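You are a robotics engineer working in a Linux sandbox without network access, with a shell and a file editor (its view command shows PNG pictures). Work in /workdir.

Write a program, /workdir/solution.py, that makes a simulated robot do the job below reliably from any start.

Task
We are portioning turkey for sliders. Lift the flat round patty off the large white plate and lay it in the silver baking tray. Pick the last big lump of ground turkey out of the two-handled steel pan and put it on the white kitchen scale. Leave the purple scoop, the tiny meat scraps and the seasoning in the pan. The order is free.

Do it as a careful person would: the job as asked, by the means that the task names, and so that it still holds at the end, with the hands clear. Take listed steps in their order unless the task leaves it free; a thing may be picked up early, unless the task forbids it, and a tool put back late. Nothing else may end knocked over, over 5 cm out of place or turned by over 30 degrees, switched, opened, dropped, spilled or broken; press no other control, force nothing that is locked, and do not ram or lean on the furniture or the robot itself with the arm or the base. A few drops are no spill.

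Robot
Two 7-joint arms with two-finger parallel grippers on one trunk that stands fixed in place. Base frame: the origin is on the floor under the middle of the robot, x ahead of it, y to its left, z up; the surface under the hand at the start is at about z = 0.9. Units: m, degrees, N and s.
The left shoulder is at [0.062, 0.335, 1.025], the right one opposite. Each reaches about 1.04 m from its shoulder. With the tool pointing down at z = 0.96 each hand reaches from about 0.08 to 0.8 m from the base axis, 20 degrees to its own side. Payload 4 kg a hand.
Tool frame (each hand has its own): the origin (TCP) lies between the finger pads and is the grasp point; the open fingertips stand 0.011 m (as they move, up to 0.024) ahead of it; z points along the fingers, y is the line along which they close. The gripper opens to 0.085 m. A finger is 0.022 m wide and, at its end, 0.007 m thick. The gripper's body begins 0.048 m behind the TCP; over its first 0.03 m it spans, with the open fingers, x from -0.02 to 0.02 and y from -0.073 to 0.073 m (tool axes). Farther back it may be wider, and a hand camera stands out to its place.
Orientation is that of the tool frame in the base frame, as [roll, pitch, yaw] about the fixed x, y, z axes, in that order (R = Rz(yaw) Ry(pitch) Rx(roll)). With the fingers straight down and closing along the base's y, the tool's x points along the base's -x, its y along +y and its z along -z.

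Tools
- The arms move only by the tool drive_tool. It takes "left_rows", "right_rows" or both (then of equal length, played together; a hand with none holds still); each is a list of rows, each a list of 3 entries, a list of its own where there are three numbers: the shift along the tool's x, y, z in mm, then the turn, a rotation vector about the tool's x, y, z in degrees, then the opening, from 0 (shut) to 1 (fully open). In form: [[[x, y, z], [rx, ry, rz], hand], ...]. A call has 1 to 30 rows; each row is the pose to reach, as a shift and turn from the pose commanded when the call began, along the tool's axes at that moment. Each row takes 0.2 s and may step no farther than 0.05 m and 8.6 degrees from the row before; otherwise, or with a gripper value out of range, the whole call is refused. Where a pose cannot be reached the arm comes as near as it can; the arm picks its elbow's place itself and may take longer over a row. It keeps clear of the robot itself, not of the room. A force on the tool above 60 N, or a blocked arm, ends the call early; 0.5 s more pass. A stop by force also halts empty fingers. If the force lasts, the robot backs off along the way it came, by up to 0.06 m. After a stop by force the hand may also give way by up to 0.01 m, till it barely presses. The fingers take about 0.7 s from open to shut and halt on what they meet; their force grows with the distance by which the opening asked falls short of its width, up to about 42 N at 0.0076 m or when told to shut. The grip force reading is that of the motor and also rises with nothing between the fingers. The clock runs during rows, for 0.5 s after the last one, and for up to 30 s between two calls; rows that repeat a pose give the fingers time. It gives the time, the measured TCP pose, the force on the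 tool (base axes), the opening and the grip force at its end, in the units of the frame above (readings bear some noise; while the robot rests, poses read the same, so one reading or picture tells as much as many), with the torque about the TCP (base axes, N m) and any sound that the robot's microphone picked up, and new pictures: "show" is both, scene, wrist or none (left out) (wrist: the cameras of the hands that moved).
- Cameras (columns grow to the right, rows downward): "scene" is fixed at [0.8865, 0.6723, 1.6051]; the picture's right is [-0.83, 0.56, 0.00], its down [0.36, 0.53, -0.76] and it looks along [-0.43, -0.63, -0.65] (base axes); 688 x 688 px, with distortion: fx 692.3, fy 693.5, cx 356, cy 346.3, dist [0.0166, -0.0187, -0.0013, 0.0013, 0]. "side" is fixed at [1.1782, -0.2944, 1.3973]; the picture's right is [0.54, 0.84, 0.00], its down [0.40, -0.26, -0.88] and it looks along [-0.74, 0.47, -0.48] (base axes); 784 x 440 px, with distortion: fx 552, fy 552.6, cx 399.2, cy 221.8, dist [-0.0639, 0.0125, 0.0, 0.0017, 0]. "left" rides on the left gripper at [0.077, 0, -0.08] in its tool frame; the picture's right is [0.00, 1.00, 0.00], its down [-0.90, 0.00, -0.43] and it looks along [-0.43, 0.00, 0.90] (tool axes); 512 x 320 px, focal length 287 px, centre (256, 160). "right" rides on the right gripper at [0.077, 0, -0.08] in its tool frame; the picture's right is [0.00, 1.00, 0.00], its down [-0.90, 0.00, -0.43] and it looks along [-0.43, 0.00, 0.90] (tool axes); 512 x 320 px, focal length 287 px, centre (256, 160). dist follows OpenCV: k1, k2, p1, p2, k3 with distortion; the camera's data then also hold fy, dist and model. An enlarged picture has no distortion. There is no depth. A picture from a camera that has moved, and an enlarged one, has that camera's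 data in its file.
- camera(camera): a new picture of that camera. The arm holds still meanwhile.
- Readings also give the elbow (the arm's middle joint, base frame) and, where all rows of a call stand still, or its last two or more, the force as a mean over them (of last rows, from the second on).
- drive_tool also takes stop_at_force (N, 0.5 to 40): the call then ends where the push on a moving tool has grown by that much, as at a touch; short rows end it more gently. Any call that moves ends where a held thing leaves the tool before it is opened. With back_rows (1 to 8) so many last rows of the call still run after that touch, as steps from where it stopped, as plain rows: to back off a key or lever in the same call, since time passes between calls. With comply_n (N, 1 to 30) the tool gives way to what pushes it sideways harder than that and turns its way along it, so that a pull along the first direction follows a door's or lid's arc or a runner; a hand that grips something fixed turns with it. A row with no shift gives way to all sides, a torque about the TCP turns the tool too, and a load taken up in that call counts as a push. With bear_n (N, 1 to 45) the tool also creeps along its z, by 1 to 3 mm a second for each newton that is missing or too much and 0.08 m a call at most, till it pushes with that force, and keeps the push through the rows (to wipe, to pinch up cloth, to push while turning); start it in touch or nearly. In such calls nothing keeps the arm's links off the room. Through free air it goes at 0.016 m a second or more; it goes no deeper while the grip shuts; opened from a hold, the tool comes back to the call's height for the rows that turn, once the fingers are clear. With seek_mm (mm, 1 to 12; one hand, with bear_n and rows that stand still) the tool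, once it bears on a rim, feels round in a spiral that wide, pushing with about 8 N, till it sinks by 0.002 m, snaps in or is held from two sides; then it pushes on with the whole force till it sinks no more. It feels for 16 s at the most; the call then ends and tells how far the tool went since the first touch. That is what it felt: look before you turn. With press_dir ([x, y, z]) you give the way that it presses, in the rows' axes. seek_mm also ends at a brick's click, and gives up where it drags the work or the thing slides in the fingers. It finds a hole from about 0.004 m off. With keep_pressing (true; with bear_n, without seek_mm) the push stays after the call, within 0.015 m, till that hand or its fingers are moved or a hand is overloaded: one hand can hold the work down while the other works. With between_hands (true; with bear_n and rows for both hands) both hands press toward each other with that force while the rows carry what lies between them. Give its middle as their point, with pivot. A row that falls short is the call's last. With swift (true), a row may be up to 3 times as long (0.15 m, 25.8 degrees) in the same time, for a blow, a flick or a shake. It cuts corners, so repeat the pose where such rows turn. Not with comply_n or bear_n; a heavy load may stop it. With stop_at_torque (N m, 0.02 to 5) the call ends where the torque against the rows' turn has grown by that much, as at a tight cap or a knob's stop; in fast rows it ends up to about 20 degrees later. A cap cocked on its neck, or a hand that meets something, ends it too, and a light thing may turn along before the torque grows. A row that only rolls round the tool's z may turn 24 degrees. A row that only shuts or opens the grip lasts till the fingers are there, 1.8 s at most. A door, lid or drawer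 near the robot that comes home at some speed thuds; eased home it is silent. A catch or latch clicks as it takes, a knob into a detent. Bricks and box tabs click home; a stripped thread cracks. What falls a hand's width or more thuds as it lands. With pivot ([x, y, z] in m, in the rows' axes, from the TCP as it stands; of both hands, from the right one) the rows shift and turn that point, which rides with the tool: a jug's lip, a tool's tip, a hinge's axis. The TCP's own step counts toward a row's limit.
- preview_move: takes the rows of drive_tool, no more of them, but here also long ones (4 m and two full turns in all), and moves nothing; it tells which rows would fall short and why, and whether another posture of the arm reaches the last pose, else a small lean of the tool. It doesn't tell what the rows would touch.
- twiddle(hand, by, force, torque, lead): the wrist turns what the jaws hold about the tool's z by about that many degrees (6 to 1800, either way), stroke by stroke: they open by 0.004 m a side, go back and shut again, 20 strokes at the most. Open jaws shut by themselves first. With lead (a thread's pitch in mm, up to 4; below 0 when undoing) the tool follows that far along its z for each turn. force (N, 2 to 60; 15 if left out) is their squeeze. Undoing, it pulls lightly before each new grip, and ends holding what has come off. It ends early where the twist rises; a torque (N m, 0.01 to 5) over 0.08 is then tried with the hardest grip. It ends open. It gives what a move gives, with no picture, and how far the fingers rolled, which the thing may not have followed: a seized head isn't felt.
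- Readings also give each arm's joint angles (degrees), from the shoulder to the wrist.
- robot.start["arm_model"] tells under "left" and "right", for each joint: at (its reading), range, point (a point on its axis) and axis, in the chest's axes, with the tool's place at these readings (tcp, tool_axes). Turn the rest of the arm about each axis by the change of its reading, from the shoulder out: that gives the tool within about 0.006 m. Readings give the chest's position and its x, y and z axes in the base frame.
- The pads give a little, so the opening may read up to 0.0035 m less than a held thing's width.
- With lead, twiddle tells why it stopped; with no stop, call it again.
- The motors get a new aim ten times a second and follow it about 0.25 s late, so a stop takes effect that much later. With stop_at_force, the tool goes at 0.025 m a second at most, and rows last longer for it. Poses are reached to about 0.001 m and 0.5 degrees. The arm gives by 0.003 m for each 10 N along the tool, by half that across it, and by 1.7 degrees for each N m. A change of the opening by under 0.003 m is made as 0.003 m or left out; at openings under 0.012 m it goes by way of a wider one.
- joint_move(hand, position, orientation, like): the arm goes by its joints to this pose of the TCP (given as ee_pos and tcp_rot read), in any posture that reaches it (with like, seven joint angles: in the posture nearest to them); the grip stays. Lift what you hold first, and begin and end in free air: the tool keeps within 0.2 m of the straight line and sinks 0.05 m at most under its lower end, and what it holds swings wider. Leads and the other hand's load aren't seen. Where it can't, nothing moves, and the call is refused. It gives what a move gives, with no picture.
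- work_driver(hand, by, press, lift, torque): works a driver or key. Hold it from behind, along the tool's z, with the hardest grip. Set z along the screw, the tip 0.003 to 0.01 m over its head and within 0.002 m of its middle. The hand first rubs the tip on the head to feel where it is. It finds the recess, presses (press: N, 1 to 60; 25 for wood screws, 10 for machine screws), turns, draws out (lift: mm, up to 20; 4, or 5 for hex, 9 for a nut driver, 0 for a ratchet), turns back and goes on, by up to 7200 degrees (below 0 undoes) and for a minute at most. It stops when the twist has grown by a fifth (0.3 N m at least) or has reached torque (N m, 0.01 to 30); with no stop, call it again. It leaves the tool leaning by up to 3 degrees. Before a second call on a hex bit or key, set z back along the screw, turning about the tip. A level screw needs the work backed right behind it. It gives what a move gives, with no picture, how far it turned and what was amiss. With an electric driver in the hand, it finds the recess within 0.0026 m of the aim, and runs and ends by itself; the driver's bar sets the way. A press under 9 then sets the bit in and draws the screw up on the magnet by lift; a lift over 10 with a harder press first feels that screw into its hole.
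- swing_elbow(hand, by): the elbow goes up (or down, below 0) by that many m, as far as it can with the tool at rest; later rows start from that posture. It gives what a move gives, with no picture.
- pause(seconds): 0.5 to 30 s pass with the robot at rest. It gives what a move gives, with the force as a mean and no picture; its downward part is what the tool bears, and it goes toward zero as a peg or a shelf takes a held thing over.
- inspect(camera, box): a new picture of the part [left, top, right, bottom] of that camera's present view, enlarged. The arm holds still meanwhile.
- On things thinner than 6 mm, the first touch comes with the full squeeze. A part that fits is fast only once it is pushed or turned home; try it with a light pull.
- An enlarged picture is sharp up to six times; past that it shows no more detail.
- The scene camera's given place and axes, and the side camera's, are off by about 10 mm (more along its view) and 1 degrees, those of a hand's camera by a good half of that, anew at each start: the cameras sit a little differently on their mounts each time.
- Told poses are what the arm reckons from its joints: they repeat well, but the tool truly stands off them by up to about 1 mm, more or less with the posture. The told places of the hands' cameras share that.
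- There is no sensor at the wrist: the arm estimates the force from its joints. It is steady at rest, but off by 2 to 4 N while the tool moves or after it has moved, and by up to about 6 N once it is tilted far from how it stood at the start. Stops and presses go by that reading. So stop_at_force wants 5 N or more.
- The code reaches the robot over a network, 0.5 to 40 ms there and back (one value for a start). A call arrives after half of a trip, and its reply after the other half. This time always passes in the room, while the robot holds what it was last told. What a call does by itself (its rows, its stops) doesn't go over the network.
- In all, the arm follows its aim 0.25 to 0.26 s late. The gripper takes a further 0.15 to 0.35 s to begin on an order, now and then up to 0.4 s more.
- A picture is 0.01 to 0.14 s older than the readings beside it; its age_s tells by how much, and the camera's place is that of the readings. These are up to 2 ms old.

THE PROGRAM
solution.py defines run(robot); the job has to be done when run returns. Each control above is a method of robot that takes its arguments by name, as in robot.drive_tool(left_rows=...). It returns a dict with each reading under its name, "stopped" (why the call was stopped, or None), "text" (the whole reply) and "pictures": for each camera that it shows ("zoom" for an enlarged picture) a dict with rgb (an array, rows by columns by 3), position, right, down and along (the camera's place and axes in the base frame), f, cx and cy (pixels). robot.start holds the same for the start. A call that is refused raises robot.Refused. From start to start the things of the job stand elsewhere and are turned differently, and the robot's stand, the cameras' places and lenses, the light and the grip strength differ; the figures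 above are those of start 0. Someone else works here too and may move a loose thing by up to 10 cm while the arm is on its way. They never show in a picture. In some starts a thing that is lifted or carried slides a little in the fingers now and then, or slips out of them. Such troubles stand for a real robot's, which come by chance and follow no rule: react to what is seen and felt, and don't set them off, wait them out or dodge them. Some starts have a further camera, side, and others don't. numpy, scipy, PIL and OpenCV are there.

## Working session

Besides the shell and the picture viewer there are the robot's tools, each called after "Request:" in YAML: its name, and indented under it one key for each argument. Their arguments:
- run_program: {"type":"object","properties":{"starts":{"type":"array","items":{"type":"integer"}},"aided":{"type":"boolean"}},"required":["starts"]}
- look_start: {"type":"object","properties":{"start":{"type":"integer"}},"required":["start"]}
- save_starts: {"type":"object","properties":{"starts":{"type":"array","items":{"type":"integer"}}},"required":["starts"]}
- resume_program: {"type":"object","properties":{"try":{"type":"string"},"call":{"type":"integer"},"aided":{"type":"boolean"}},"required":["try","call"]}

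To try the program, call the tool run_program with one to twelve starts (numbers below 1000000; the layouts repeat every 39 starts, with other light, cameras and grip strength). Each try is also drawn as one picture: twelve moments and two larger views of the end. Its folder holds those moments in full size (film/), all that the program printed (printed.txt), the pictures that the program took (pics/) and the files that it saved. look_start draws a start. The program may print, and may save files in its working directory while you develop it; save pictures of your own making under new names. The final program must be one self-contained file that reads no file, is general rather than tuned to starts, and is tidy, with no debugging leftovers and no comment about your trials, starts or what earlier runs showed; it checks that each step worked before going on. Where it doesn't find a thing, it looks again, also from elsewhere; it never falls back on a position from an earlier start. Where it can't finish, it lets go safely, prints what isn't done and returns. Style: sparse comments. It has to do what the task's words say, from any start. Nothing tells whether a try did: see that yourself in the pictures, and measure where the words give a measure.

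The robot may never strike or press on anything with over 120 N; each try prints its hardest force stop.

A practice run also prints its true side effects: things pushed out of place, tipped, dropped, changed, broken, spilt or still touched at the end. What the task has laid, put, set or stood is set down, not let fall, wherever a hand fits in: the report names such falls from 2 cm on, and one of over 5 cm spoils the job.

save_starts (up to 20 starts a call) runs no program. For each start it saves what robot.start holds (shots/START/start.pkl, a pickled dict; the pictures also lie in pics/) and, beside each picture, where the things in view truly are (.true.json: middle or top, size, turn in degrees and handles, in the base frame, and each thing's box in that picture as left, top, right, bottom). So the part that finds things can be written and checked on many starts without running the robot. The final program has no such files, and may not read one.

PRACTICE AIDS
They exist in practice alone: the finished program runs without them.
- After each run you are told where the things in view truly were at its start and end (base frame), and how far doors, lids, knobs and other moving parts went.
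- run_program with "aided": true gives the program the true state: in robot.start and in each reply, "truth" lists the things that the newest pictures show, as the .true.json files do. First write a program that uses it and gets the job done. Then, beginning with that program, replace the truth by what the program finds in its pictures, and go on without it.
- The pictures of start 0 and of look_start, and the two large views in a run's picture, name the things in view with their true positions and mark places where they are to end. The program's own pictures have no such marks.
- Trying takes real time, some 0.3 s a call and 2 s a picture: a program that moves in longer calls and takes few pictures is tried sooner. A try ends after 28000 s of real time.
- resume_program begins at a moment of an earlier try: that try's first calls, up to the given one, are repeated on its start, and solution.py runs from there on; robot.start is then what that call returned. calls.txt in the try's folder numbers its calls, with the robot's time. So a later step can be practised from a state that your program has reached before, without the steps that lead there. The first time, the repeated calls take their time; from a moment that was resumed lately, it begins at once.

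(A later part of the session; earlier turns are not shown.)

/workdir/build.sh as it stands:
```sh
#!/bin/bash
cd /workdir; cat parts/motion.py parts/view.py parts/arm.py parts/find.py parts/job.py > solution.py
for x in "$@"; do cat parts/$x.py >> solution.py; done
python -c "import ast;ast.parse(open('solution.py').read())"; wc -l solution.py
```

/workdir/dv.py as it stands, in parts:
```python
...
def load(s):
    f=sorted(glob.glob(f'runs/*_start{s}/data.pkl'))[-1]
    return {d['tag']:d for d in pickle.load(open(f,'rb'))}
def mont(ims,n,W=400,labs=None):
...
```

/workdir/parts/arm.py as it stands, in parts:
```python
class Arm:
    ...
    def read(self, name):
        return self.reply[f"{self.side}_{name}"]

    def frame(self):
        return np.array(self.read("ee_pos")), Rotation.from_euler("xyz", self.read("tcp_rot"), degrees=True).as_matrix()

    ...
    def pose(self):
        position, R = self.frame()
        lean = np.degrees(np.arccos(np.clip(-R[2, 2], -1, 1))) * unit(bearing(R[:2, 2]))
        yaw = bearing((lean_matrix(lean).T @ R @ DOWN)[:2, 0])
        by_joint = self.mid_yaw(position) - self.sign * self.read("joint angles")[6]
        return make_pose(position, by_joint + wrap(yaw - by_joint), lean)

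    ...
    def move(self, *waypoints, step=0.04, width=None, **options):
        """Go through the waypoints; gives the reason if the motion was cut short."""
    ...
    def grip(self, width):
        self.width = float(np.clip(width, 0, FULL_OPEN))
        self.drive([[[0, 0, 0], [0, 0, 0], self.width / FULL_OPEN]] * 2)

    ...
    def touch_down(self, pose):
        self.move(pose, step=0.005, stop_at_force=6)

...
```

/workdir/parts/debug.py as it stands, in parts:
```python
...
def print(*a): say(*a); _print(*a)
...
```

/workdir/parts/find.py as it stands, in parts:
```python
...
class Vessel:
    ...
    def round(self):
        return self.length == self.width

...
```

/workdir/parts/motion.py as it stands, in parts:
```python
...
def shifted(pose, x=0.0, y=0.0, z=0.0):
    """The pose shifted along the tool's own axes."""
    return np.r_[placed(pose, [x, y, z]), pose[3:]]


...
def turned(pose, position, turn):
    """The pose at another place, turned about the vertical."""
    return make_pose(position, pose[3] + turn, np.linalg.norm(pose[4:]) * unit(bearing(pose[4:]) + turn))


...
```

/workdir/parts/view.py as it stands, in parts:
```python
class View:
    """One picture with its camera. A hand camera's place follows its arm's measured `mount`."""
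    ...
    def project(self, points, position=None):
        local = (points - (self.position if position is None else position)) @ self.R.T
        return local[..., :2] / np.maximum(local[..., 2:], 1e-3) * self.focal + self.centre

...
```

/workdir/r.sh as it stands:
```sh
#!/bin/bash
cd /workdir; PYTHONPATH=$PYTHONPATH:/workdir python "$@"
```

View /tmp/m1.png

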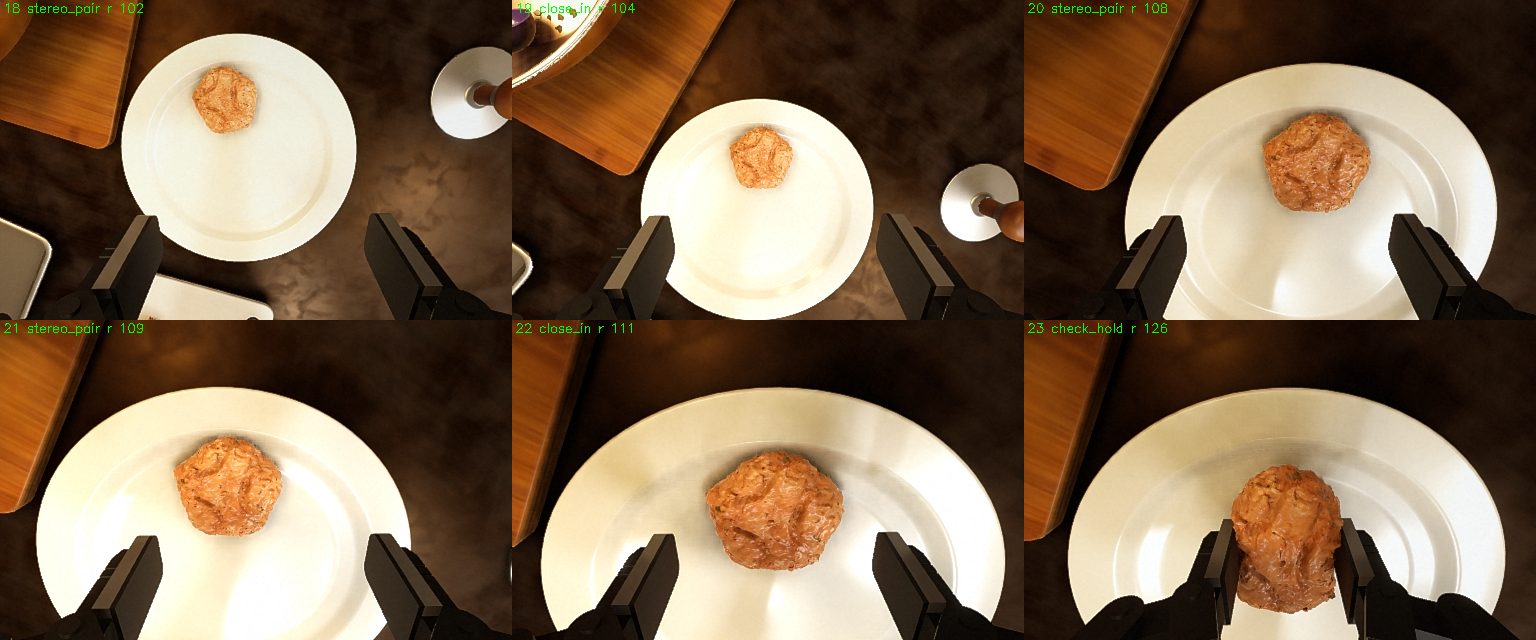

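View /tmp/m.png

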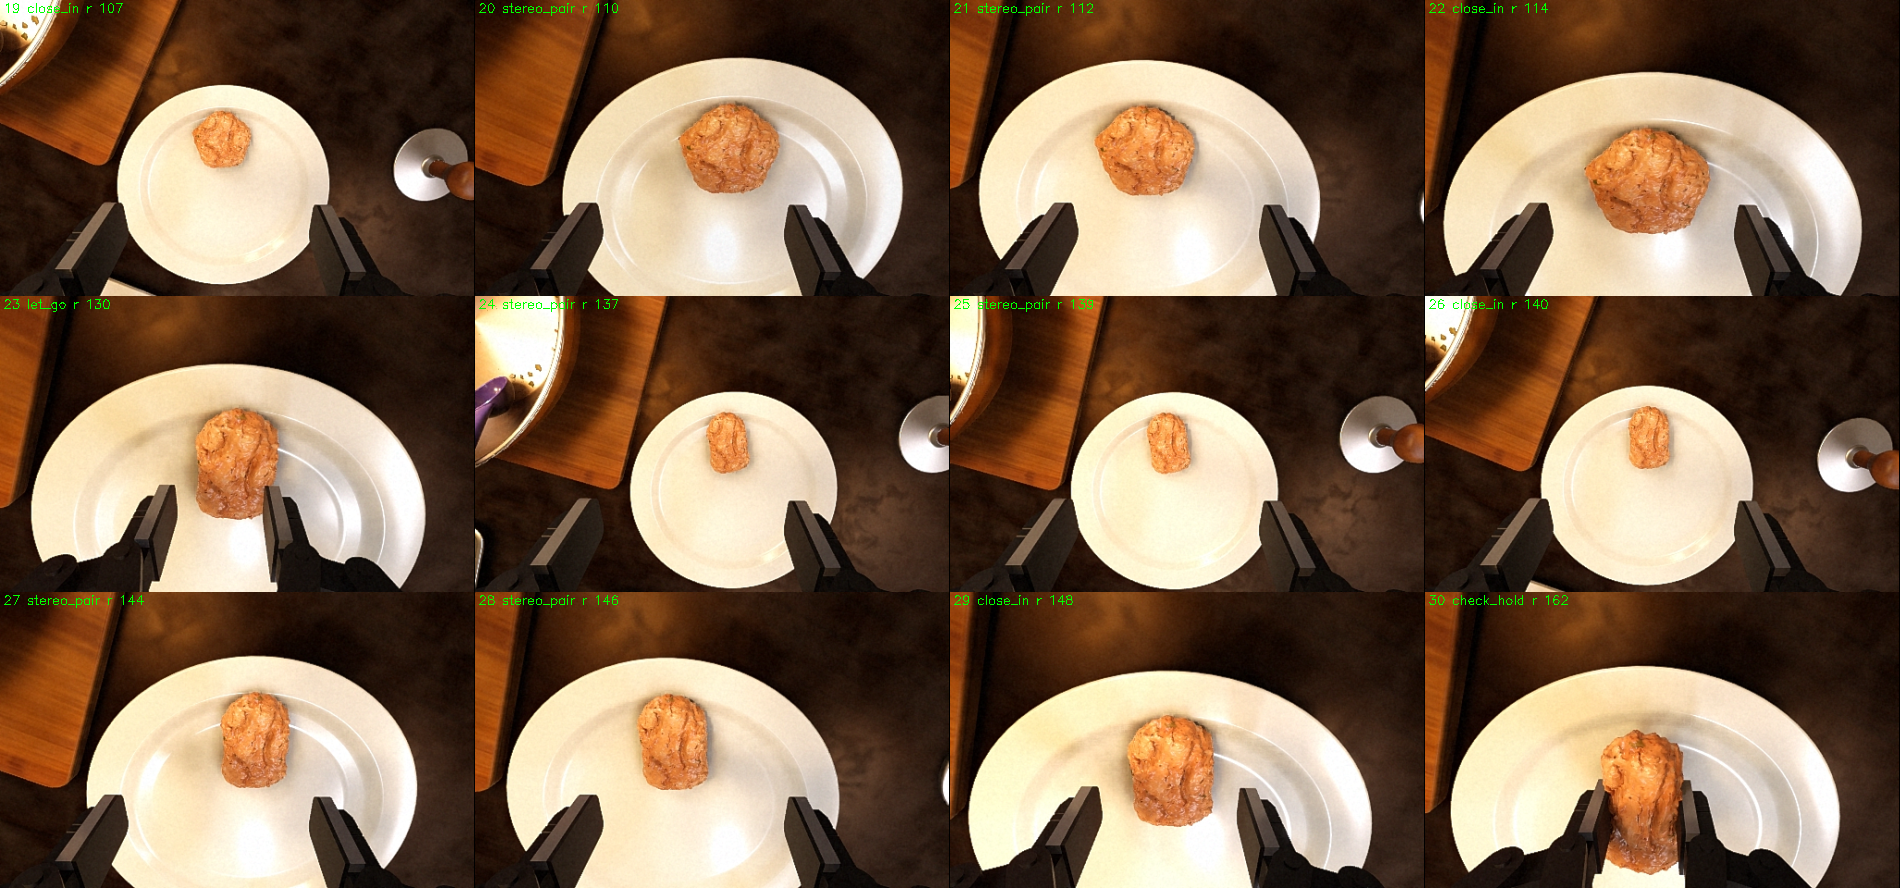

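```bash
cd /workdir && cat > holds.py <<'EOF'
import sys,pickle,glob
from dv import mont
ims=[];labs=[]
for f in sorted(glob.glob(f'runs/{sys.argv[1]}_start*/log.pkl')):
    L=pickle.load(open(f,'rb')); k=[i for i,e in enumerate(L) if e['tag']=='check_hold'][-1]
    for i in (k,k+2):
        ims.append(L[i]['rgb']); labs.append(f"{f.split('start')[1][:-8]} {L[i]['tag']}")
mont(ims,6,316,labs)
EOF
./r.sh holds.py 014; for f in runs/014*/log.txt; do echo $f $(grep "moved right" $f | tail -1 | cut -c1-60) $(grep pieces $f | tail -2 | head -1| cut -c1-100); done
```

```text
runs/014_start301/log.txt 140.0 moved right [352, 316, 927] aim z 925 158.2 pieces [([354, 317], [75, 53, 923], 165)]
runs/014_start312/log.txt 136.4 moved right [441, 162, 928] aim z 926 stopped in ro 152.5 pieces [([445, 162], [73, 53, 923], 150)]
runs/014_start323/log.txt 133.9 moved right [370, 244, 926] aim z 925 150.6 pieces [([372, 249], [76, 53, 922], 168)]
runs/014_start334/log.txt 140.2 moved right [424, 150, 926] aim z 924 157.2 pieces [([422, 147], [73, 53, 920], 150)]
runs/014_start345/log.txt 132.1 moved right [375, 195, 926] aim z 924 149.6 pieces [([375, 192], [73, 54, 919], 162)]
runs/014_start356/log.txt 140.2 moved right [402, 173, 928] aim z 925 157.1 pieces [([406, 174], [74, 48, 925], 147)]
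runs/014_start367/log.txt 134.6 moved right [402, 130, 926] aim z 925 151.7 pieces [([415, 117], [73, 51, 925], 171)]
runs/014_start378/log.txt 142.2 moved right [351, 180, 926] aim z 924 160.2 pieces [([366, 167], [75, 49, 924], 6)]
runs/014_start389/log.txt 131.5 moved right [362, 197, 926] aim z 925 147.6 pieces [([377, 161], [72, 48, 925], 150)]
runs/014_start400/log.txt 141.6 moved right [422, 111, 927] aim z 926 stopped in ro 159.1 pieces [([427, 110], [73, 48, 923], 150)]
runs/014_start411/log.txt 138.2 moved right [458, 100, 927] aim z 925 154.3 pieces [([459, 100], [74, 48, 925], 153)]
runs/014_start422/log.txt 167.1 moved right [371, 239, 928] aim z 926 183.7 pieces [([373, 240], [76, 36, 925], 159)]
```

View /tmp/m.png

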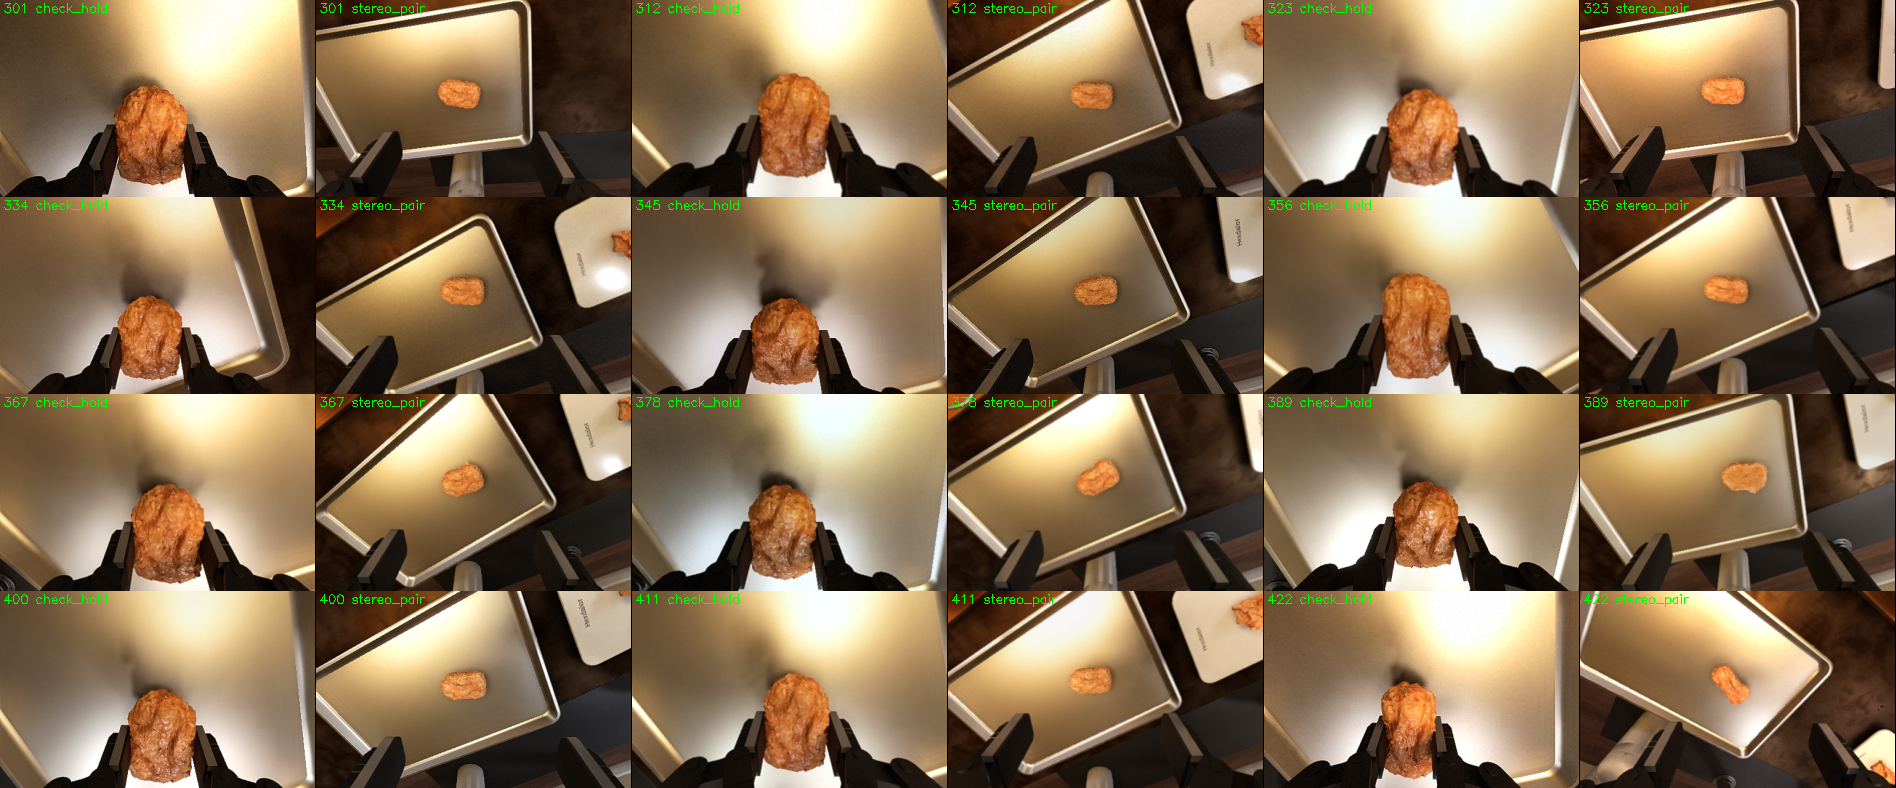

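```bash
cd /workdir; sed -n '104,118p' runs/014_start389/calls.txt | cut -c1-260; ls runs/014_start389
```

```text
104 129.9 s camera
105 131.5 s drive_tool
106 133.8 s drive_tool
107 135.3 s drive_tool
108 136.6 s drive_tool
109 141.4 s drive_tool
110 144.1 s drive_tool
111 144.8 s drive_tool
112 145.8 s pause
113 145.8 s camera
114 146.6 s drive_tool
115 147.6 s pause
116 147.6 s camera
117 147.6 s camera
118 151.2 s drive_tool
calls.txt
film
film.png
log.pkl
log.txt
pics
printed.txt
solution.py
```

```bash
cd /workdir && cat > parts/exp2.py <<'EOF'


def run(robot):
    import pickle
    arm = Arm(robot, "right"); arm.width = 0.0426
    ims = []
    def snap(tag):
        r = robot.camera(camera="right"); ims.append((tag, np.asarray(r["pictures"]["right"]["rgb"])))
        t = [x for x in r.get("truth", []) if "turkey patty" in str(x)]
        print(tag, np.round(arm.pose()[:4], 4), arm.read("grip_width"), arm.read("grip_force"), str(t)[:200])
    snap("down")
    arm.grip(0.082); snap("open")
    for k in range(4):
        arm.move(shifted(arm.pose(), z=-0.015), step=0.015); snap(f"up{k}")
    pickle.dump(ims, open("ims.pkl", "wb"))
EOF
./build.sh exp2
```

```text
798 solution.py
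```

Request:
resume_program:
  try: "runs/014_start389"
  call: 105
  aided: true

```text
start 389: the program ran to its end; ended at 138 s after 11 calls; force stops 0; side effects: none; picture: runs/015_start389/film.png
truly, at the start (base frame, m): turkey patty middle [0.695, -0.102, 0.915]; baking tray middle [0.375, 0.26, 0.909], turned 80.0 degrees; ground turkey lump middle [0.783, 0.198, 0.936]; kitchen scale pan top [0.38, -0.112, 0.918], turned 0.0 degrees; kitchen scale middle [0.38, -0.13, 0.909], turned 0.0 degrees; kitchen scale tare button middle [0.435, -0.216, 0.919], slid to -0.0 (shut 0.0, open 0.002); white patty plate middle [0.64, -0.133, 0.912], turned -90.0 degrees; purple portion scoop middle [0.654, 0.127, 0.984], turned 45.0 degrees; parsley leaf middle [0.722, 0.124, 0.92], turned -90.0 degrees; ground turkey scrap middle [0.665, 0.256, 0.935]
truly, at the end (base frame, m): turkey patty middle [0.364, 0.153, 0.915]; baking tray middle [0.375, 0.26, 0.909], turned 80.0 degrees; ground turkey lump middle [0.384, -0.113, 0.935]; kitchen scale pan top [0.38, -0.112, 0.918], turned 0.0 degrees; purple portion scoop middle [0.654, 0.127, 0.984], turned 45.0 degrees; ground turkey scrap middle [0.665, 0.256, 0.935]; kitchen scale middle [0.38, -0.13, 0.909], turned 0.0 degrees; ground turkey scrap middle [0.694, 0.263, 0.923]; parsley leaf middle [0.722, 0.124, 0.92], turned -90.0 degrees; parsley leaf middle [0.732, 0.288, 0.92], turned -90.0 degrees; steel mixing pan middle [0.751, 0.2, 0.969], turned -90.0 degrees; bamboo chopping board middle [0.756, 0.221, 0.908], turned -90.0 degrees; kitchen scale tare button middle [0.435, -0.216, 0.919], slid to -0.0 (shut 0.0, open 0.002); white patty plate middle [0.64, -0.134, 0.912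], turned -90.0 degrees
truly, parts that move: kitchen scale tare button slides from 0 (shut) to 2 (open) mm: -0 at the start, -0 to -0 on the way, -0 at the end
down [   0.3616    0.1969    0.9264 -108.5007] 0.0408 1.4 [{'name': 'turkey patty', 'centre': [0.36, 0.195, 0.913], 'corners': [[0.384, 0.223, 0.913], [0.349, 0.225, 0.912], [0.332, 0.17, 0.908], [0.367, 0.161, 0.909]], 'top_z': 0.926}]
open [   0.3613    0.1978    0.925  -108.5003] 0.0825 0.0 [{'name': 'turkey patty', 'centre': [0.374, 0.184, 0.915], 'corners': [[0.391, 0.154, 0.919], [0.389, 0.217, 0.913], [0.353, 0.209, 0.912], [0.356, 0.151, 0.908]], 'top_z': 0.93}]
up0 [   0.3601    0.1977    0.9407 -108.5003] 0.0825 0.1 [{'name': 'turkey patty', 'centre': [0.374, 0.183, 0.92], 'corners': [[0.392, 0.155, 0.929], [0.386, 0.217, 0.923], [0.353, 0.206, 0.911], [0.365, 0.146, 0.915]], 'top_z': 0.938}]
up1 [   0.3608    0.1975    0.9549 -108.5003] 0.0825 0.0 [{'name': 'turkey patty', 'centre': [0.378, 0.179, 0.926], 'corners': [[0.398, 0.155, 0.939], [0.378, 0.216, 0.926], [0.362, 0.209, 0.917], [0.38, 0.143, 0.915]], 'top_z': 0.949}]
up2 [   0.3602    0.1971    0.9707 -108.5003] 0.0825 0.1 [{'name': 'turkey patty', 'centre': [0.363, 0.154, 0.915], 'corners': [[0.399, 0.142, 0.922], [0.363, 0.186, 0.912], [0.331, 0.169, 0.914], [0.352, 0.122, 0.922]], 'top_z': 0.926}]
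up3 [   0.3603    0.1975    0.985  -108.5003] 0.0825 0.2 [{'name': 'turkey patty', 'centre': [0.364, 0.153, 0.915], 'corners': [[0.401, 0.142, 0.917], [0.363, 0.185, 0.913], [0.332, 0.169, 0.916], [0.355, 0.121, 0.921]], 'top_z': 0.926}]
```

```bash
cd /workdir && cat > ims.py <<'EOF'
import sys,pickle,glob
from dv import mont
ims=[];labs=[]
for d in sys.argv[2:]:
    for t,im in pickle.load(open(f'runs/{d}/ims.pkl','rb')): ims.append(im); labs.append(f"{d[-4:]} {t}")
n=int(sys.argv[1]); mont(ims,n,min(512,1900//n),labs)
EOF
./r.sh ims.py 3 015_start389
```

```text
(no output)
```

View /tmp/m.png

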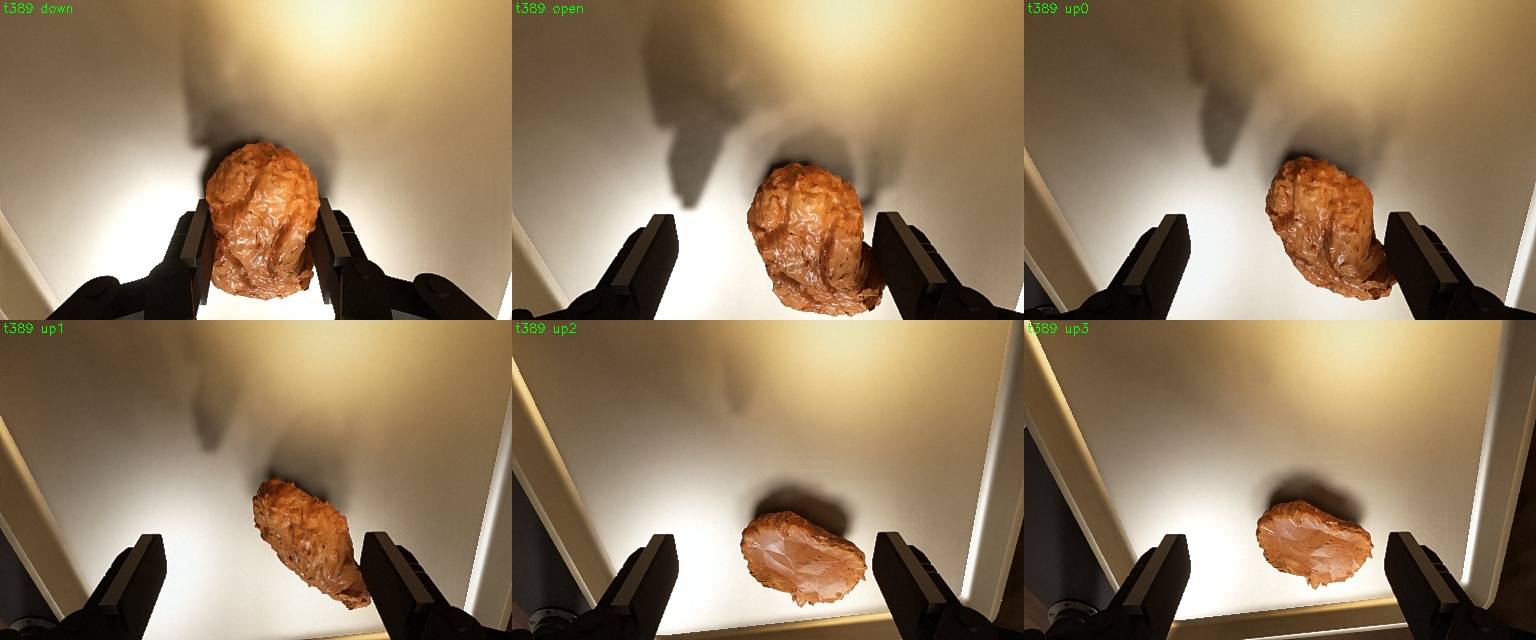

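```bash
cd /workdir && for s in 367 378 389; do t=$(grep "moved right" runs/014_start$s/log.txt | tail -1 | awk '{print $1}'); echo $s $t; grep -B1 " $t s" runs/014_start$s/calls.txt; done
cat > parts/exp2.py <<'EOF'


def run(robot):
    import pickle
    arm = Arm(robot, "right"); arm.reply = robot.pause(seconds=0.5) if "right_ee_pos" not in robot.start else robot.start
    arm.width = arm.read("grip_width") + 0.001
    ims = []
    def snap(tag):
        r = robot.camera(camera="right"); ims.append((tag, np.asarray(r["pictures"]["right"]["rgb"])))
        t = [x for x in r.get("truth", []) if x["name"] == "turkey patty"]
        print(tag, round(arm.pose()[2], 4), [(x["centre"], x["top_z"]) for x in t])
    arm.touch_down(turned(arm.pose(), [*arm.pose()[:2], 0.930], 0))
    snap("down")
    arm.grip(0.082); snap("open")
    arm.move(shifted(arm.pose(), z=-0.06), step=0.015); snap("up")
    pickle.dump(ims, open("ims.pkl", "wb"))
EOF
./build.sh exp2
```

```text
367 134.6
105 132.9 s camera
106 134.6 s drive_tool
378 142.2
106 140.5 s camera
107 142.2 s drive_tool
389 131.5
104 129.9 s camera
105 131.5 s drive_tool
799 solution.py
```

Request:
resume_program:
  try: "runs/014_start389"
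  call: 104
  aided: true

```text
start 389: the program ran to its end; ended at 135 s after 6 calls; force stops 0; side effects: none; picture: runs/016_start389/film.png
truly, at the start (base frame, m): turkey patty middle [0.695, -0.102, 0.915]; baking tray middle [0.375, 0.26, 0.909], turned 80.0 degrees; ground turkey lump middle [0.783, 0.198, 0.936]; kitchen scale pan top [0.38, -0.112, 0.918], turned 0.0 degrees; kitchen scale middle [0.38, -0.13, 0.909], turned 0.0 degrees; kitchen scale tare button middle [0.435, -0.216, 0.919], slid to -0.0 (shut 0.0, open 0.002); white patty plate middle [0.64, -0.133, 0.912], turned -90.0 degrees; purple portion scoop middle [0.654, 0.127, 0.984], turned 45.0 degrees; parsley leaf middle [0.722, 0.124, 0.92], turned -90.0 degrees; ground turkey scrap middle [0.665, 0.256, 0.935]
truly, at the end (base frame, m): turkey patty middle [0.364, 0.169, 0.915]; baking tray middle [0.375, 0.26, 0.909], turned 79.0 degrees; ground turkey lump middle [0.384, -0.113, 0.935]; kitchen scale pan top [0.38, -0.112, 0.918], turned 0.0 degrees; purple portion scoop middle [0.654, 0.127, 0.984], turned 45.0 degrees; ground turkey scrap middle [0.665, 0.256, 0.935]; kitchen scale middle [0.38, -0.13, 0.909], turned 0.0 degrees; ground turkey scrap middle [0.694, 0.263, 0.923]; parsley leaf middle [0.722, 0.124, 0.92], turned -90.0 degrees; parsley leaf middle [0.732, 0.288, 0.92], turned -90.0 degrees; steel mixing pan middle [0.751, 0.2, 0.969], turned -90.0 degrees; bamboo chopping board middle [0.756, 0.221, 0.908], turned -90.0 degrees; kitchen scale tare button middle [0.435, -0.216, 0.919], slid to -0.0 (shut 0.0, open 0.002); white patty plate middle [0.64, -0.134, 0.912], turned -90.0 degrees
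truly, parts that move: kitchen scale tare button slides from 0 (shut) to 2 (open) mm: -0 at the start, -0 to -0 on the way, -0 at the end
down 0.9311 [([0.36, 0.196, 0.914], 0.928)]
open 0.9308 [([0.375, 0.185, 0.916], 0.931)]
up 0.9908 [([0.364, 0.169, 0.915], 0.925)]
```

```bash
cd /workdir && cat > parts/exp2.py <<'EOF'


def run(robot):
    import pickle
    arm = Arm(robot, "right")
    arm.width = arm.read("grip_width") + 0.001
    ims = []
    def snap(tag):
        r = robot.inspect(camera="right", box=[250, 170, 450, 320]); ims.append((tag, np.asarray(r["pictures"]["zoom"]["rgb"])))
        for cam in ("scene", "side"):
            if cam in START:
                v = View(START[cam]); u = v.project(arm.pose()[:3] - [0, 0, 0.01]); 
                r = robot.inspect(camera=cam, box=[int(u[0]) - 56, int(u[1]) - 35, int(u[0]) + 56, int(u[1]) + 35]); ims.append((tag, np.asarray(r["pictures"]["zoom"]["rgb"])))
    START = {}
    for cam in ("scene", "side"):
        try: START[cam] = robot.camera(camera=cam)["pictures"][cam]
        except Exception as e: print(e)
    snap("down")
    arm.grip(0.082); snap("open")
    arm.move(shifted(arm.pose(), z=-0.015), step=0.015); snap("up")
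    pickle.dump(ims, open("ims.pkl", "wb"))
EOF
./build.sh exp2
```

```text
804 solution.py
```

Request:
resume_program:
  try: "runs/014_start389"
  call: 105
  aided: true

```text
start 389: the program ran to its end; ended at 135 s after 13 calls; force stops 0; side effects: patty is still touched; picture: runs/017_start389/film.png
truly, at the start (base frame, m): turkey patty middle [0.695, -0.102, 0.915]; baking tray middle [0.375, 0.26, 0.909], turned 80.0 degrees; ground turkey lump middle [0.783, 0.198, 0.936]; kitchen scale pan top [0.38, -0.112, 0.918], turned 0.0 degrees; kitchen scale middle [0.38, -0.13, 0.909], turned 0.0 degrees; kitchen scale tare button middle [0.435, -0.216, 0.919], slid to -0.0 (shut 0.0, open 0.002); white patty plate middle [0.64, -0.133, 0.912], turned -90.0 degrees; purple portion scoop middle [0.654, 0.127, 0.984], turned 45.0 degrees; parsley leaf middle [0.722, 0.124, 0.92], turned -90.0 degrees; ground turkey scrap middle [0.665, 0.256, 0.935]
truly, at the end (base frame, m): turkey patty middle [0.374, 0.184, 0.92]; baking tray middle [0.375, 0.26, 0.909], turned 80.0 degrees; ground turkey lump middle [0.384, -0.113, 0.935]; kitchen scale pan top [0.38, -0.112, 0.918], turned 0.0 degrees; purple portion scoop middle [0.654, 0.127, 0.984], turned 45.0 degrees; ground turkey scrap middle [0.665, 0.256, 0.935]; kitchen scale middle [0.38, -0.13, 0.909], turned 0.0 degrees; ground turkey scrap middle [0.694, 0.263, 0.923]; parsley leaf middle [0.722, 0.124, 0.92], turned -90.0 degrees; parsley leaf middle [0.732, 0.288, 0.92], turned -90.0 degrees; steel mixing pan middle [0.751, 0.2, 0.969], turned -90.0 degrees; bamboo chopping board middle [0.756, 0.221, 0.908], turned -90.0 degrees; kitchen scale tare button middle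 [0.435, -0.216, 0.919], slid to -0.0 (shut 0.0, open 0.002); white patty plate middle [0.64, -0.134, 0.912], turned -90.0 degrees; parsley leaf middle [0.809, 0.206, 0.92], turned -90.0 degrees
truly, parts that move: kitchen scale tare button slides from 0 (shut) to 2 (open) mm: -0 at the start, -0 to -0 on the way, -0 at the end
```

```bash
cd /workdir && ./r.sh ims.py 3 017_start389
```

```text
(no output)
```

View /tmp/m.png

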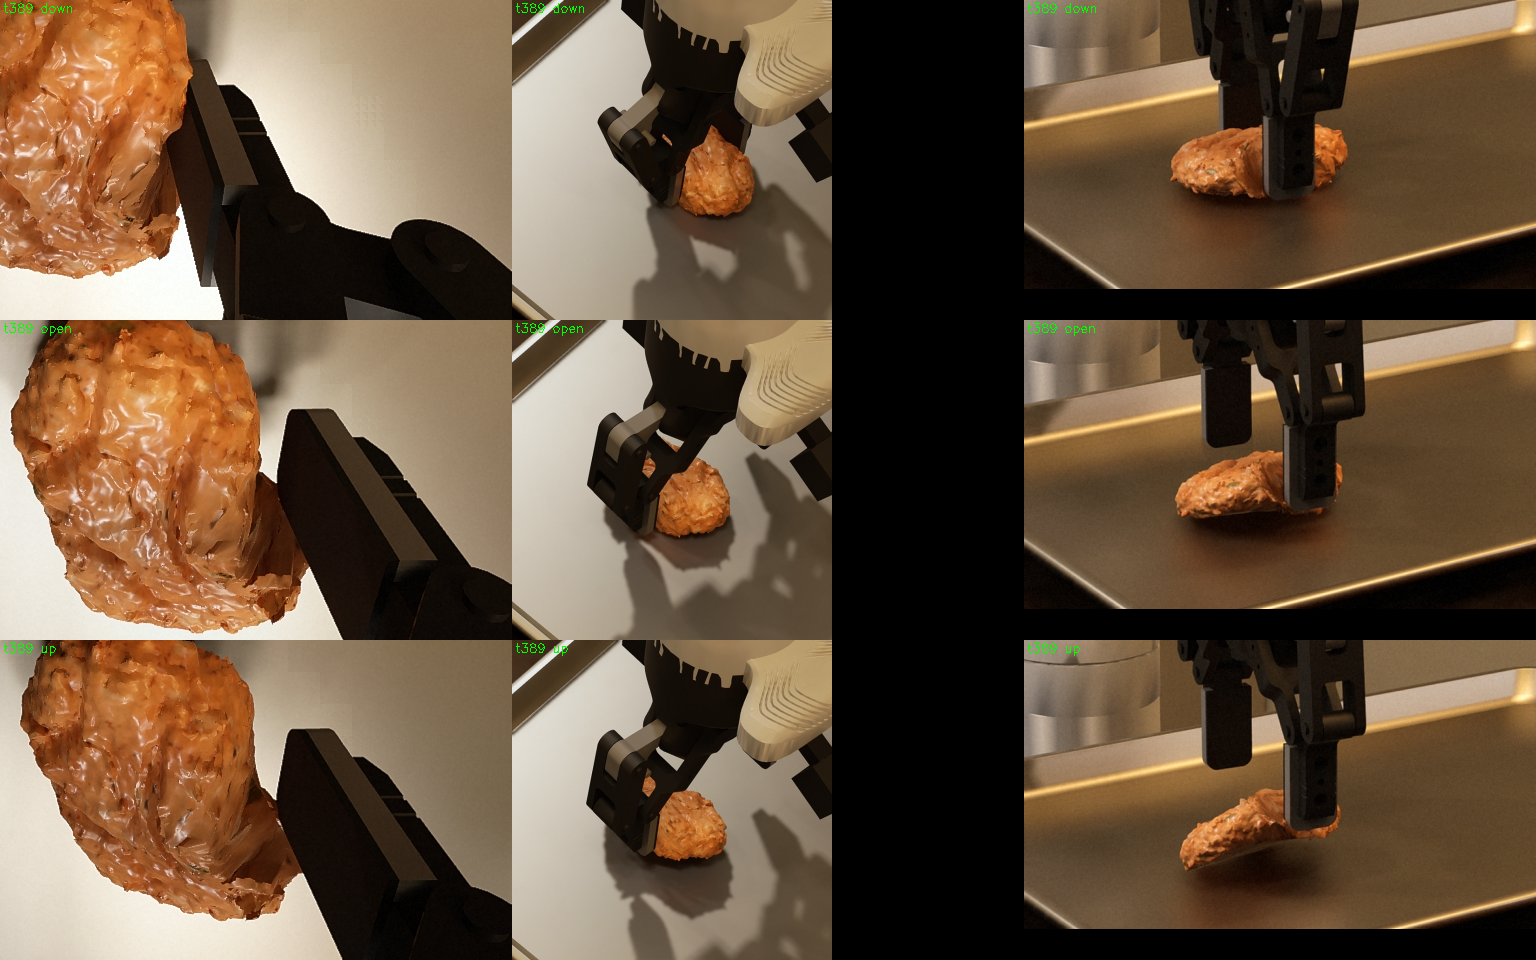

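```bash
cd /workdir && cat > mk2.py <<'EOF'
import sys,os
head='''

def run(robot):
    import pickle
    arm = Arm(robot, "right")
    arm.width = arm.read("grip_width") + 0.001
    ims = []
    def snap(tag):
        r = robot.camera(camera="right"); ims.append((tag, np.asarray(r["pictures"]["right"]["rgb"])))
        t = [x for x in r.get("truth", []) if x["name"] == "turkey patty"]
        R = arm.frame()[1]
        print(tag, round(arm.pose()[2], 3), [(np.round((np.array(x["centre"]) - arm.pose()[:3]) @ R * 1000)[:2].tolist(), x["centre"][2], x["top_z"]) for x in t])
    def mv(tag, x=0, y=0, z=0, **k):
        arm.move(shifted(arm.pose(), x, y, z), **k); snap(tag)
'''
body=''.join('    '+l+'\n' for l in sys.argv[1].split('|'))
open('parts/exp2.py','w').write(head+body+'    pickle.dump(ims, open("ims.pkl", "wb"))\n')
os.system('./build.sh exp2')
EOF
python mk2.py 'arm.grip(0.082); snap("open")|mv("up",z=-0.018)|robot.pause(seconds=3); snap("wait3")|mv("+x",x=0.03,step=0.03)|mv("-x",x=-0.03,step=0.03)|mv("+y",y=0.03,step=0.03)|mv("-y",y=-0.03,step=0.03)|mv("up",z=-0.04)'
```

```text
806 solution.py
```

Request:
resume_program:
  try: "runs/014_start389"
  call: 105
  aided: true

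```text
start 389: the program ran to its end; ended at 143 s after 16 calls; force stops 0; side effects: none; picture: runs/018_start389/film.png
truly, at the start (base frame, m): turkey patty middle [0.695, -0.102, 0.915]; baking tray middle [0.375, 0.26, 0.909], turned 80.0 degrees; ground turkey lump middle [0.783, 0.198, 0.936]; kitchen scale pan top [0.38, -0.112, 0.918], turned 0.0 degrees; kitchen scale middle [0.38, -0.13, 0.909], turned 0.0 degrees; kitchen scale tare button middle [0.435, -0.216, 0.919], slid to -0.0 (shut 0.0, open 0.002); white patty plate middle [0.64, -0.133, 0.912], turned -90.0 degrees; purple portion scoop middle [0.654, 0.127, 0.984], turned 45.0 degrees; parsley leaf middle [0.722, 0.124, 0.92], turned -90.0 degrees; ground turkey scrap middle [0.665, 0.256, 0.935]
truly, at the end (base frame, m): turkey patty middle [0.376, 0.147, 0.915]; baking tray middle [0.375, 0.26, 0.909], turned 80.0 degrees; ground turkey lump middle [0.384, -0.113, 0.935]; kitchen scale pan top [0.38, -0.112, 0.918], turned 0.0 degrees; purple portion scoop middle [0.654, 0.127, 0.984], turned 45.0 degrees; ground turkey scrap middle [0.665, 0.256, 0.935]; kitchen scale middle [0.38, -0.13, 0.909], turned 0.0 degrees; ground turkey scrap middle [0.694, 0.263, 0.923]; parsley leaf middle [0.722, 0.124, 0.92], turned -90.0 degrees; parsley leaf middle [0.732, 0.288, 0.92], turned -90.0 degrees; steel mixing pan middle [0.751, 0.2, 0.969], turned -90.0 degrees; bamboo chopping board middle [0.756, 0.221, 0.908], turned -90.0 degrees; kitchen scale tare button middle [0.435, -0.216, 0.919], slid to -0.0 (shut 0.0, open 0.002); white patty plate middle [0.64, -0.134, 0.912], turned -90.0 degrees
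truly, parts that move: kitchen scale tare button slides from 0 (shut) to 2 (open) mm: -0 at the start, -0 to -0 on the way, -0 at the end
open 0.925 [([-9.0, 16.0], 0.915, 0.93)]
up 0.943 [([-10.0, 18.0], 0.922, 0.941)]
wait3 0.943 [([-10.0, 19.0], 0.921, 0.94)]
+x 0.942 [([-23.0, 22.0], 0.92, 0.939)]
-x 0.943 [([-10.0, 19.0], 0.92, 0.94)]
+y 0.943 [([-11.0, 18.0], 0.92, 0.94)]
-y 0.943 [([-10.0, 20.0], 0.92, 0.941)]
up 0.983 [([-43.0, 31.0], 0.915, 0.925)]
```

```bash
cd /workdir && python mk2.py 'arm.grip(0.082); snap("open")|arm.touch_down(shifted(arm.pose(), z=0.02)); snap("touch")|mv("wipe+y",y=0.015,step=0.005)|mv("up",z=-0.018,step=0.015)|mv("up",z=-0.04,step=0.015)'
```

```text
803 solution.py
```

Request:
resume_program:
  try: "runs/014_start389"
  call: 105
  aided: true

```text
start 389: the program ran to its end; ended at 139 s after 10 calls; force stops 0; side effects: none; picture: runs/019_start389/film.png
truly, at the start (base frame, m): turkey patty middle [0.695, -0.102, 0.915]; baking tray middle [0.375, 0.26, 0.909], turned 80.0 degrees; ground turkey lump middle [0.783, 0.198, 0.936]; kitchen scale pan top [0.38, -0.112, 0.918], turned 0.0 degrees; kitchen scale middle [0.38, -0.13, 0.909], turned 0.0 degrees; kitchen scale tare button middle [0.435, -0.216, 0.919], slid to -0.0 (shut 0.0, open 0.002); white patty plate middle [0.64, -0.133, 0.912], turned -90.0 degrees; purple portion scoop middle [0.654, 0.127, 0.984], turned 45.0 degrees; parsley leaf middle [0.722, 0.124, 0.92], turned -90.0 degrees; ground turkey scrap middle [0.665, 0.256, 0.935]
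truly, at the end (base frame, m): turkey patty middle [0.394, 0.168, 0.927]; baking tray middle [0.375, 0.26, 0.909], turned 80.0 degrees; ground turkey lump middle [0.384, -0.113, 0.935]; kitchen scale pan top [0.38, -0.112, 0.918], turned 0.0 degrees; purple portion scoop middle [0.654, 0.127, 0.984], turned 45.0 degrees; ground turkey scrap middle [0.665, 0.256, 0.935]; kitchen scale middle [0.38, -0.13, 0.909], turned 0.0 degrees; ground turkey scrap middle [0.694, 0.263, 0.923]; parsley leaf middle [0.722, 0.124, 0.92], turned -90.0 degrees; parsley leaf middle [0.732, 0.288, 0.92], turned -90.0 degrees; steel mixing pan middle [0.751, 0.2, 0.969], turned -90.0 degrees; bamboo chopping board middle [0.756, 0.221, 0.908], turned -90.0 degrees; kitchen scale tare button middle [0.435, -0.216, 0.919], slid to -0.0 (shut 0.0, open 0.002); white patty plate middle [0.64, -0.134, 0.912], turned -90.0 degrees; parsley leaf middle [0.809, 0.206, 0.92], turned -90.0 degrees
truly, parts that move: kitchen scale tare button slides from 0 (shut) to 2 (open) mm: -0 at the start, -0 to -0 on the way, -0 at the end
open 0.925 [([-9.0, 16.0], 0.915, 0.93)]
touch 0.916 [([-9.0, 17.0], 0.913, 0.927)]
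wipe+y 0.916 [([-11.0, 15.0], 0.913, 0.926)]
up 0.934 [([-12.0, 15.0], 0.918, 0.934)]
up 0.974 [([-18.0, 26.0], 0.927, 0.954)]
```

```bash
cd /workdir && python mk2.py 'arm.grip(0.082); snap("open")|mv("up",z=-0.015,step=0.015)|arm.move(arm.pose()+[0,0,0,45,0,0]); snap("+45")|arm.move(arm.pose()+[0,0,0,-90,0,0]); snap("-45")|mv("up",z=-0.04,step=0.015)'
```

```text
803 solution.py
```

Request:
resume_program:
  try: "runs/014_start389"
  call: 105
  aided: true

```text
start 389: the program ran to its end; ended at 141 s after 10 calls; force stops 0; side effects: none; picture: runs/020_start389/film.png
truly, at the start (base frame, m): turkey patty middle [0.695, -0.102, 0.915]; baking tray middle [0.375, 0.26, 0.909], turned 80.0 degrees; ground turkey lump middle [0.783, 0.198, 0.936]; kitchen scale pan top [0.38, -0.112, 0.918], turned 0.0 degrees; kitchen scale middle [0.38, -0.13, 0.909], turned 0.0 degrees; kitchen scale tare button middle [0.435, -0.216, 0.919], slid to -0.0 (shut 0.0, open 0.002); white patty plate middle [0.64, -0.133, 0.912], turned -90.0 degrees; purple portion scoop middle [0.654, 0.127, 0.984], turned 45.0 degrees; parsley leaf middle [0.722, 0.124, 0.92], turned -90.0 degrees; ground turkey scrap middle [0.665, 0.256, 0.935]
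truly, at the end (base frame, m): turkey patty middle [0.379, 0.183, 0.913]; baking tray middle [0.375, 0.26, 0.909], turned 80.0 degrees; ground turkey lump middle [0.384, -0.113, 0.935]; kitchen scale pan top [0.38, -0.112, 0.918], turned 0.0 degrees; purple portion scoop middle [0.654, 0.127, 0.984], turned 45.0 degrees; ground turkey scrap middle [0.665, 0.256, 0.935]; kitchen scale middle [0.38, -0.13, 0.909], turned 0.0 degrees; ground turkey scrap middle [0.694, 0.263, 0.923]; parsley leaf middle [0.722, 0.124, 0.92], turned -90.0 degrees; parsley leaf middle [0.732, 0.288, 0.92], turned -90.0 degrees; steel mixing pan middle [0.751, 0.2, 0.969], turned -90.0 degrees; bamboo chopping board middle [0.756, 0.221, 0.908], turned -90.0 degrees; kitchen scale tare button middle [0.435, -0.216, 0.919], slid to -0.0 (shut 0.0, open 0.002); white patty plate middle [0.64, -0.134, 0.912], turned -90.0 degrees
truly, parts that move: kitchen scale tare button slides from 0 (shut) to 2 (open) mm: -0 at the start, -0 to -0 on the way, -0 at the end
open 0.925 [([-9.0, 16.0], 0.915, 0.93)]
up 0.941 [([-10.0, 18.0], 0.921, 0.938)]
+45 0.94 [([-9.0, 19.0], 0.92, 0.937)]
-45 0.94 [([9.0, 21.0], 0.913, 0.926)]
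up 0.981 [([9.0, 22.0], 0.913, 0.926)]
```

```bash
cd /workdir && python mk2.py 'arm.grip(0.085); snap("open")|mv("up",z=-0.015,step=0.015)|arm.move(arm.pose()+[0,0,0,-40,0,0]); snap("-40")|arm.move(arm.pose()+[0,0,0,80,0,0]); snap("+40")|arm.move(arm.pose()+[0,0,0,-40,0,0]); snap("0")|mv("up",z=-0.04,step=0.015)'
```

```text
804 solution.py
```

Request:
resume_program:
  try: "runs/014_start389"
  call: 105
  aided: true

```text
start 389: the program ran to its end; ended at 142 s after 12 calls; force stops 0; side effects: none; picture: runs/021_start389/film.png
truly, at the start (base frame, m): turkey patty middle [0.695, -0.102, 0.915]; baking tray middle [0.375, 0.26, 0.909], turned 80.0 degrees; ground turkey lump middle [0.783, 0.198, 0.936]; kitchen scale pan top [0.38, -0.112, 0.918], turned 0.0 degrees; kitchen scale middle [0.38, -0.13, 0.909], turned 0.0 degrees; kitchen scale tare button middle [0.435, -0.216, 0.919], slid to -0.0 (shut 0.0, open 0.002); white patty plate middle [0.64, -0.133, 0.912], turned -90.0 degrees; purple portion scoop middle [0.654, 0.127, 0.984], turned 45.0 degrees; parsley leaf middle [0.722, 0.124, 0.92], turned -90.0 degrees; ground turkey scrap middle [0.665, 0.256, 0.935]
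truly, at the end (base frame, m): turkey patty middle [0.384, 0.175, 0.927]; baking tray middle [0.375, 0.26, 0.909], turned 79.0 degrees; ground turkey lump middle [0.384, -0.113, 0.935]; kitchen scale pan top [0.38, -0.112, 0.918], turned 0.0 degrees; purple portion scoop middle [0.654, 0.127, 0.984], turned 45.0 degrees; ground turkey scrap middle [0.665, 0.256, 0.935]; kitchen scale middle [0.38, -0.13, 0.909], turned 0.0 degrees; ground turkey scrap middle [0.694, 0.263, 0.923]; parsley leaf middle [0.722, 0.124, 0.92], turned -90.0 degrees; parsley leaf middle [0.732, 0.288, 0.92], turned -90.0 degrees; steel mixing pan middle [0.751, 0.2, 0.969], turned -90.0 degrees; bamboo chopping board middle [0.756, 0.221, 0.908], turned -90.0 degrees; kitchen scale tare button middle [0.435, -0.216, 0.919], slid to -0.0 (shut 0.0, open 0.002); white patty plate middle [0.64, -0.134, 0.912], turned -90.0 degrees
truly, parts that move: kitchen scale tare button slides from 0 (shut) to 2 (open) mm: -0 at the start, -0 to -0 on the way, -0 at the end
open 0.925 [([-9.0, 18.0], 0.915, 0.931)]
up 0.94 [([-10.0, 20.0], 0.92, 0.937)]
-40 0.94 [([-11.0, 21.0], 0.92, 0.937)]
+40 0.94 [([-10.0, 21.0], 0.921, 0.938)]
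0 0.94 [([-10.0, 21.0], 0.92, 0.938)]
up 0.98 [([-14.0, 29.0], 0.927, 0.955)]
```

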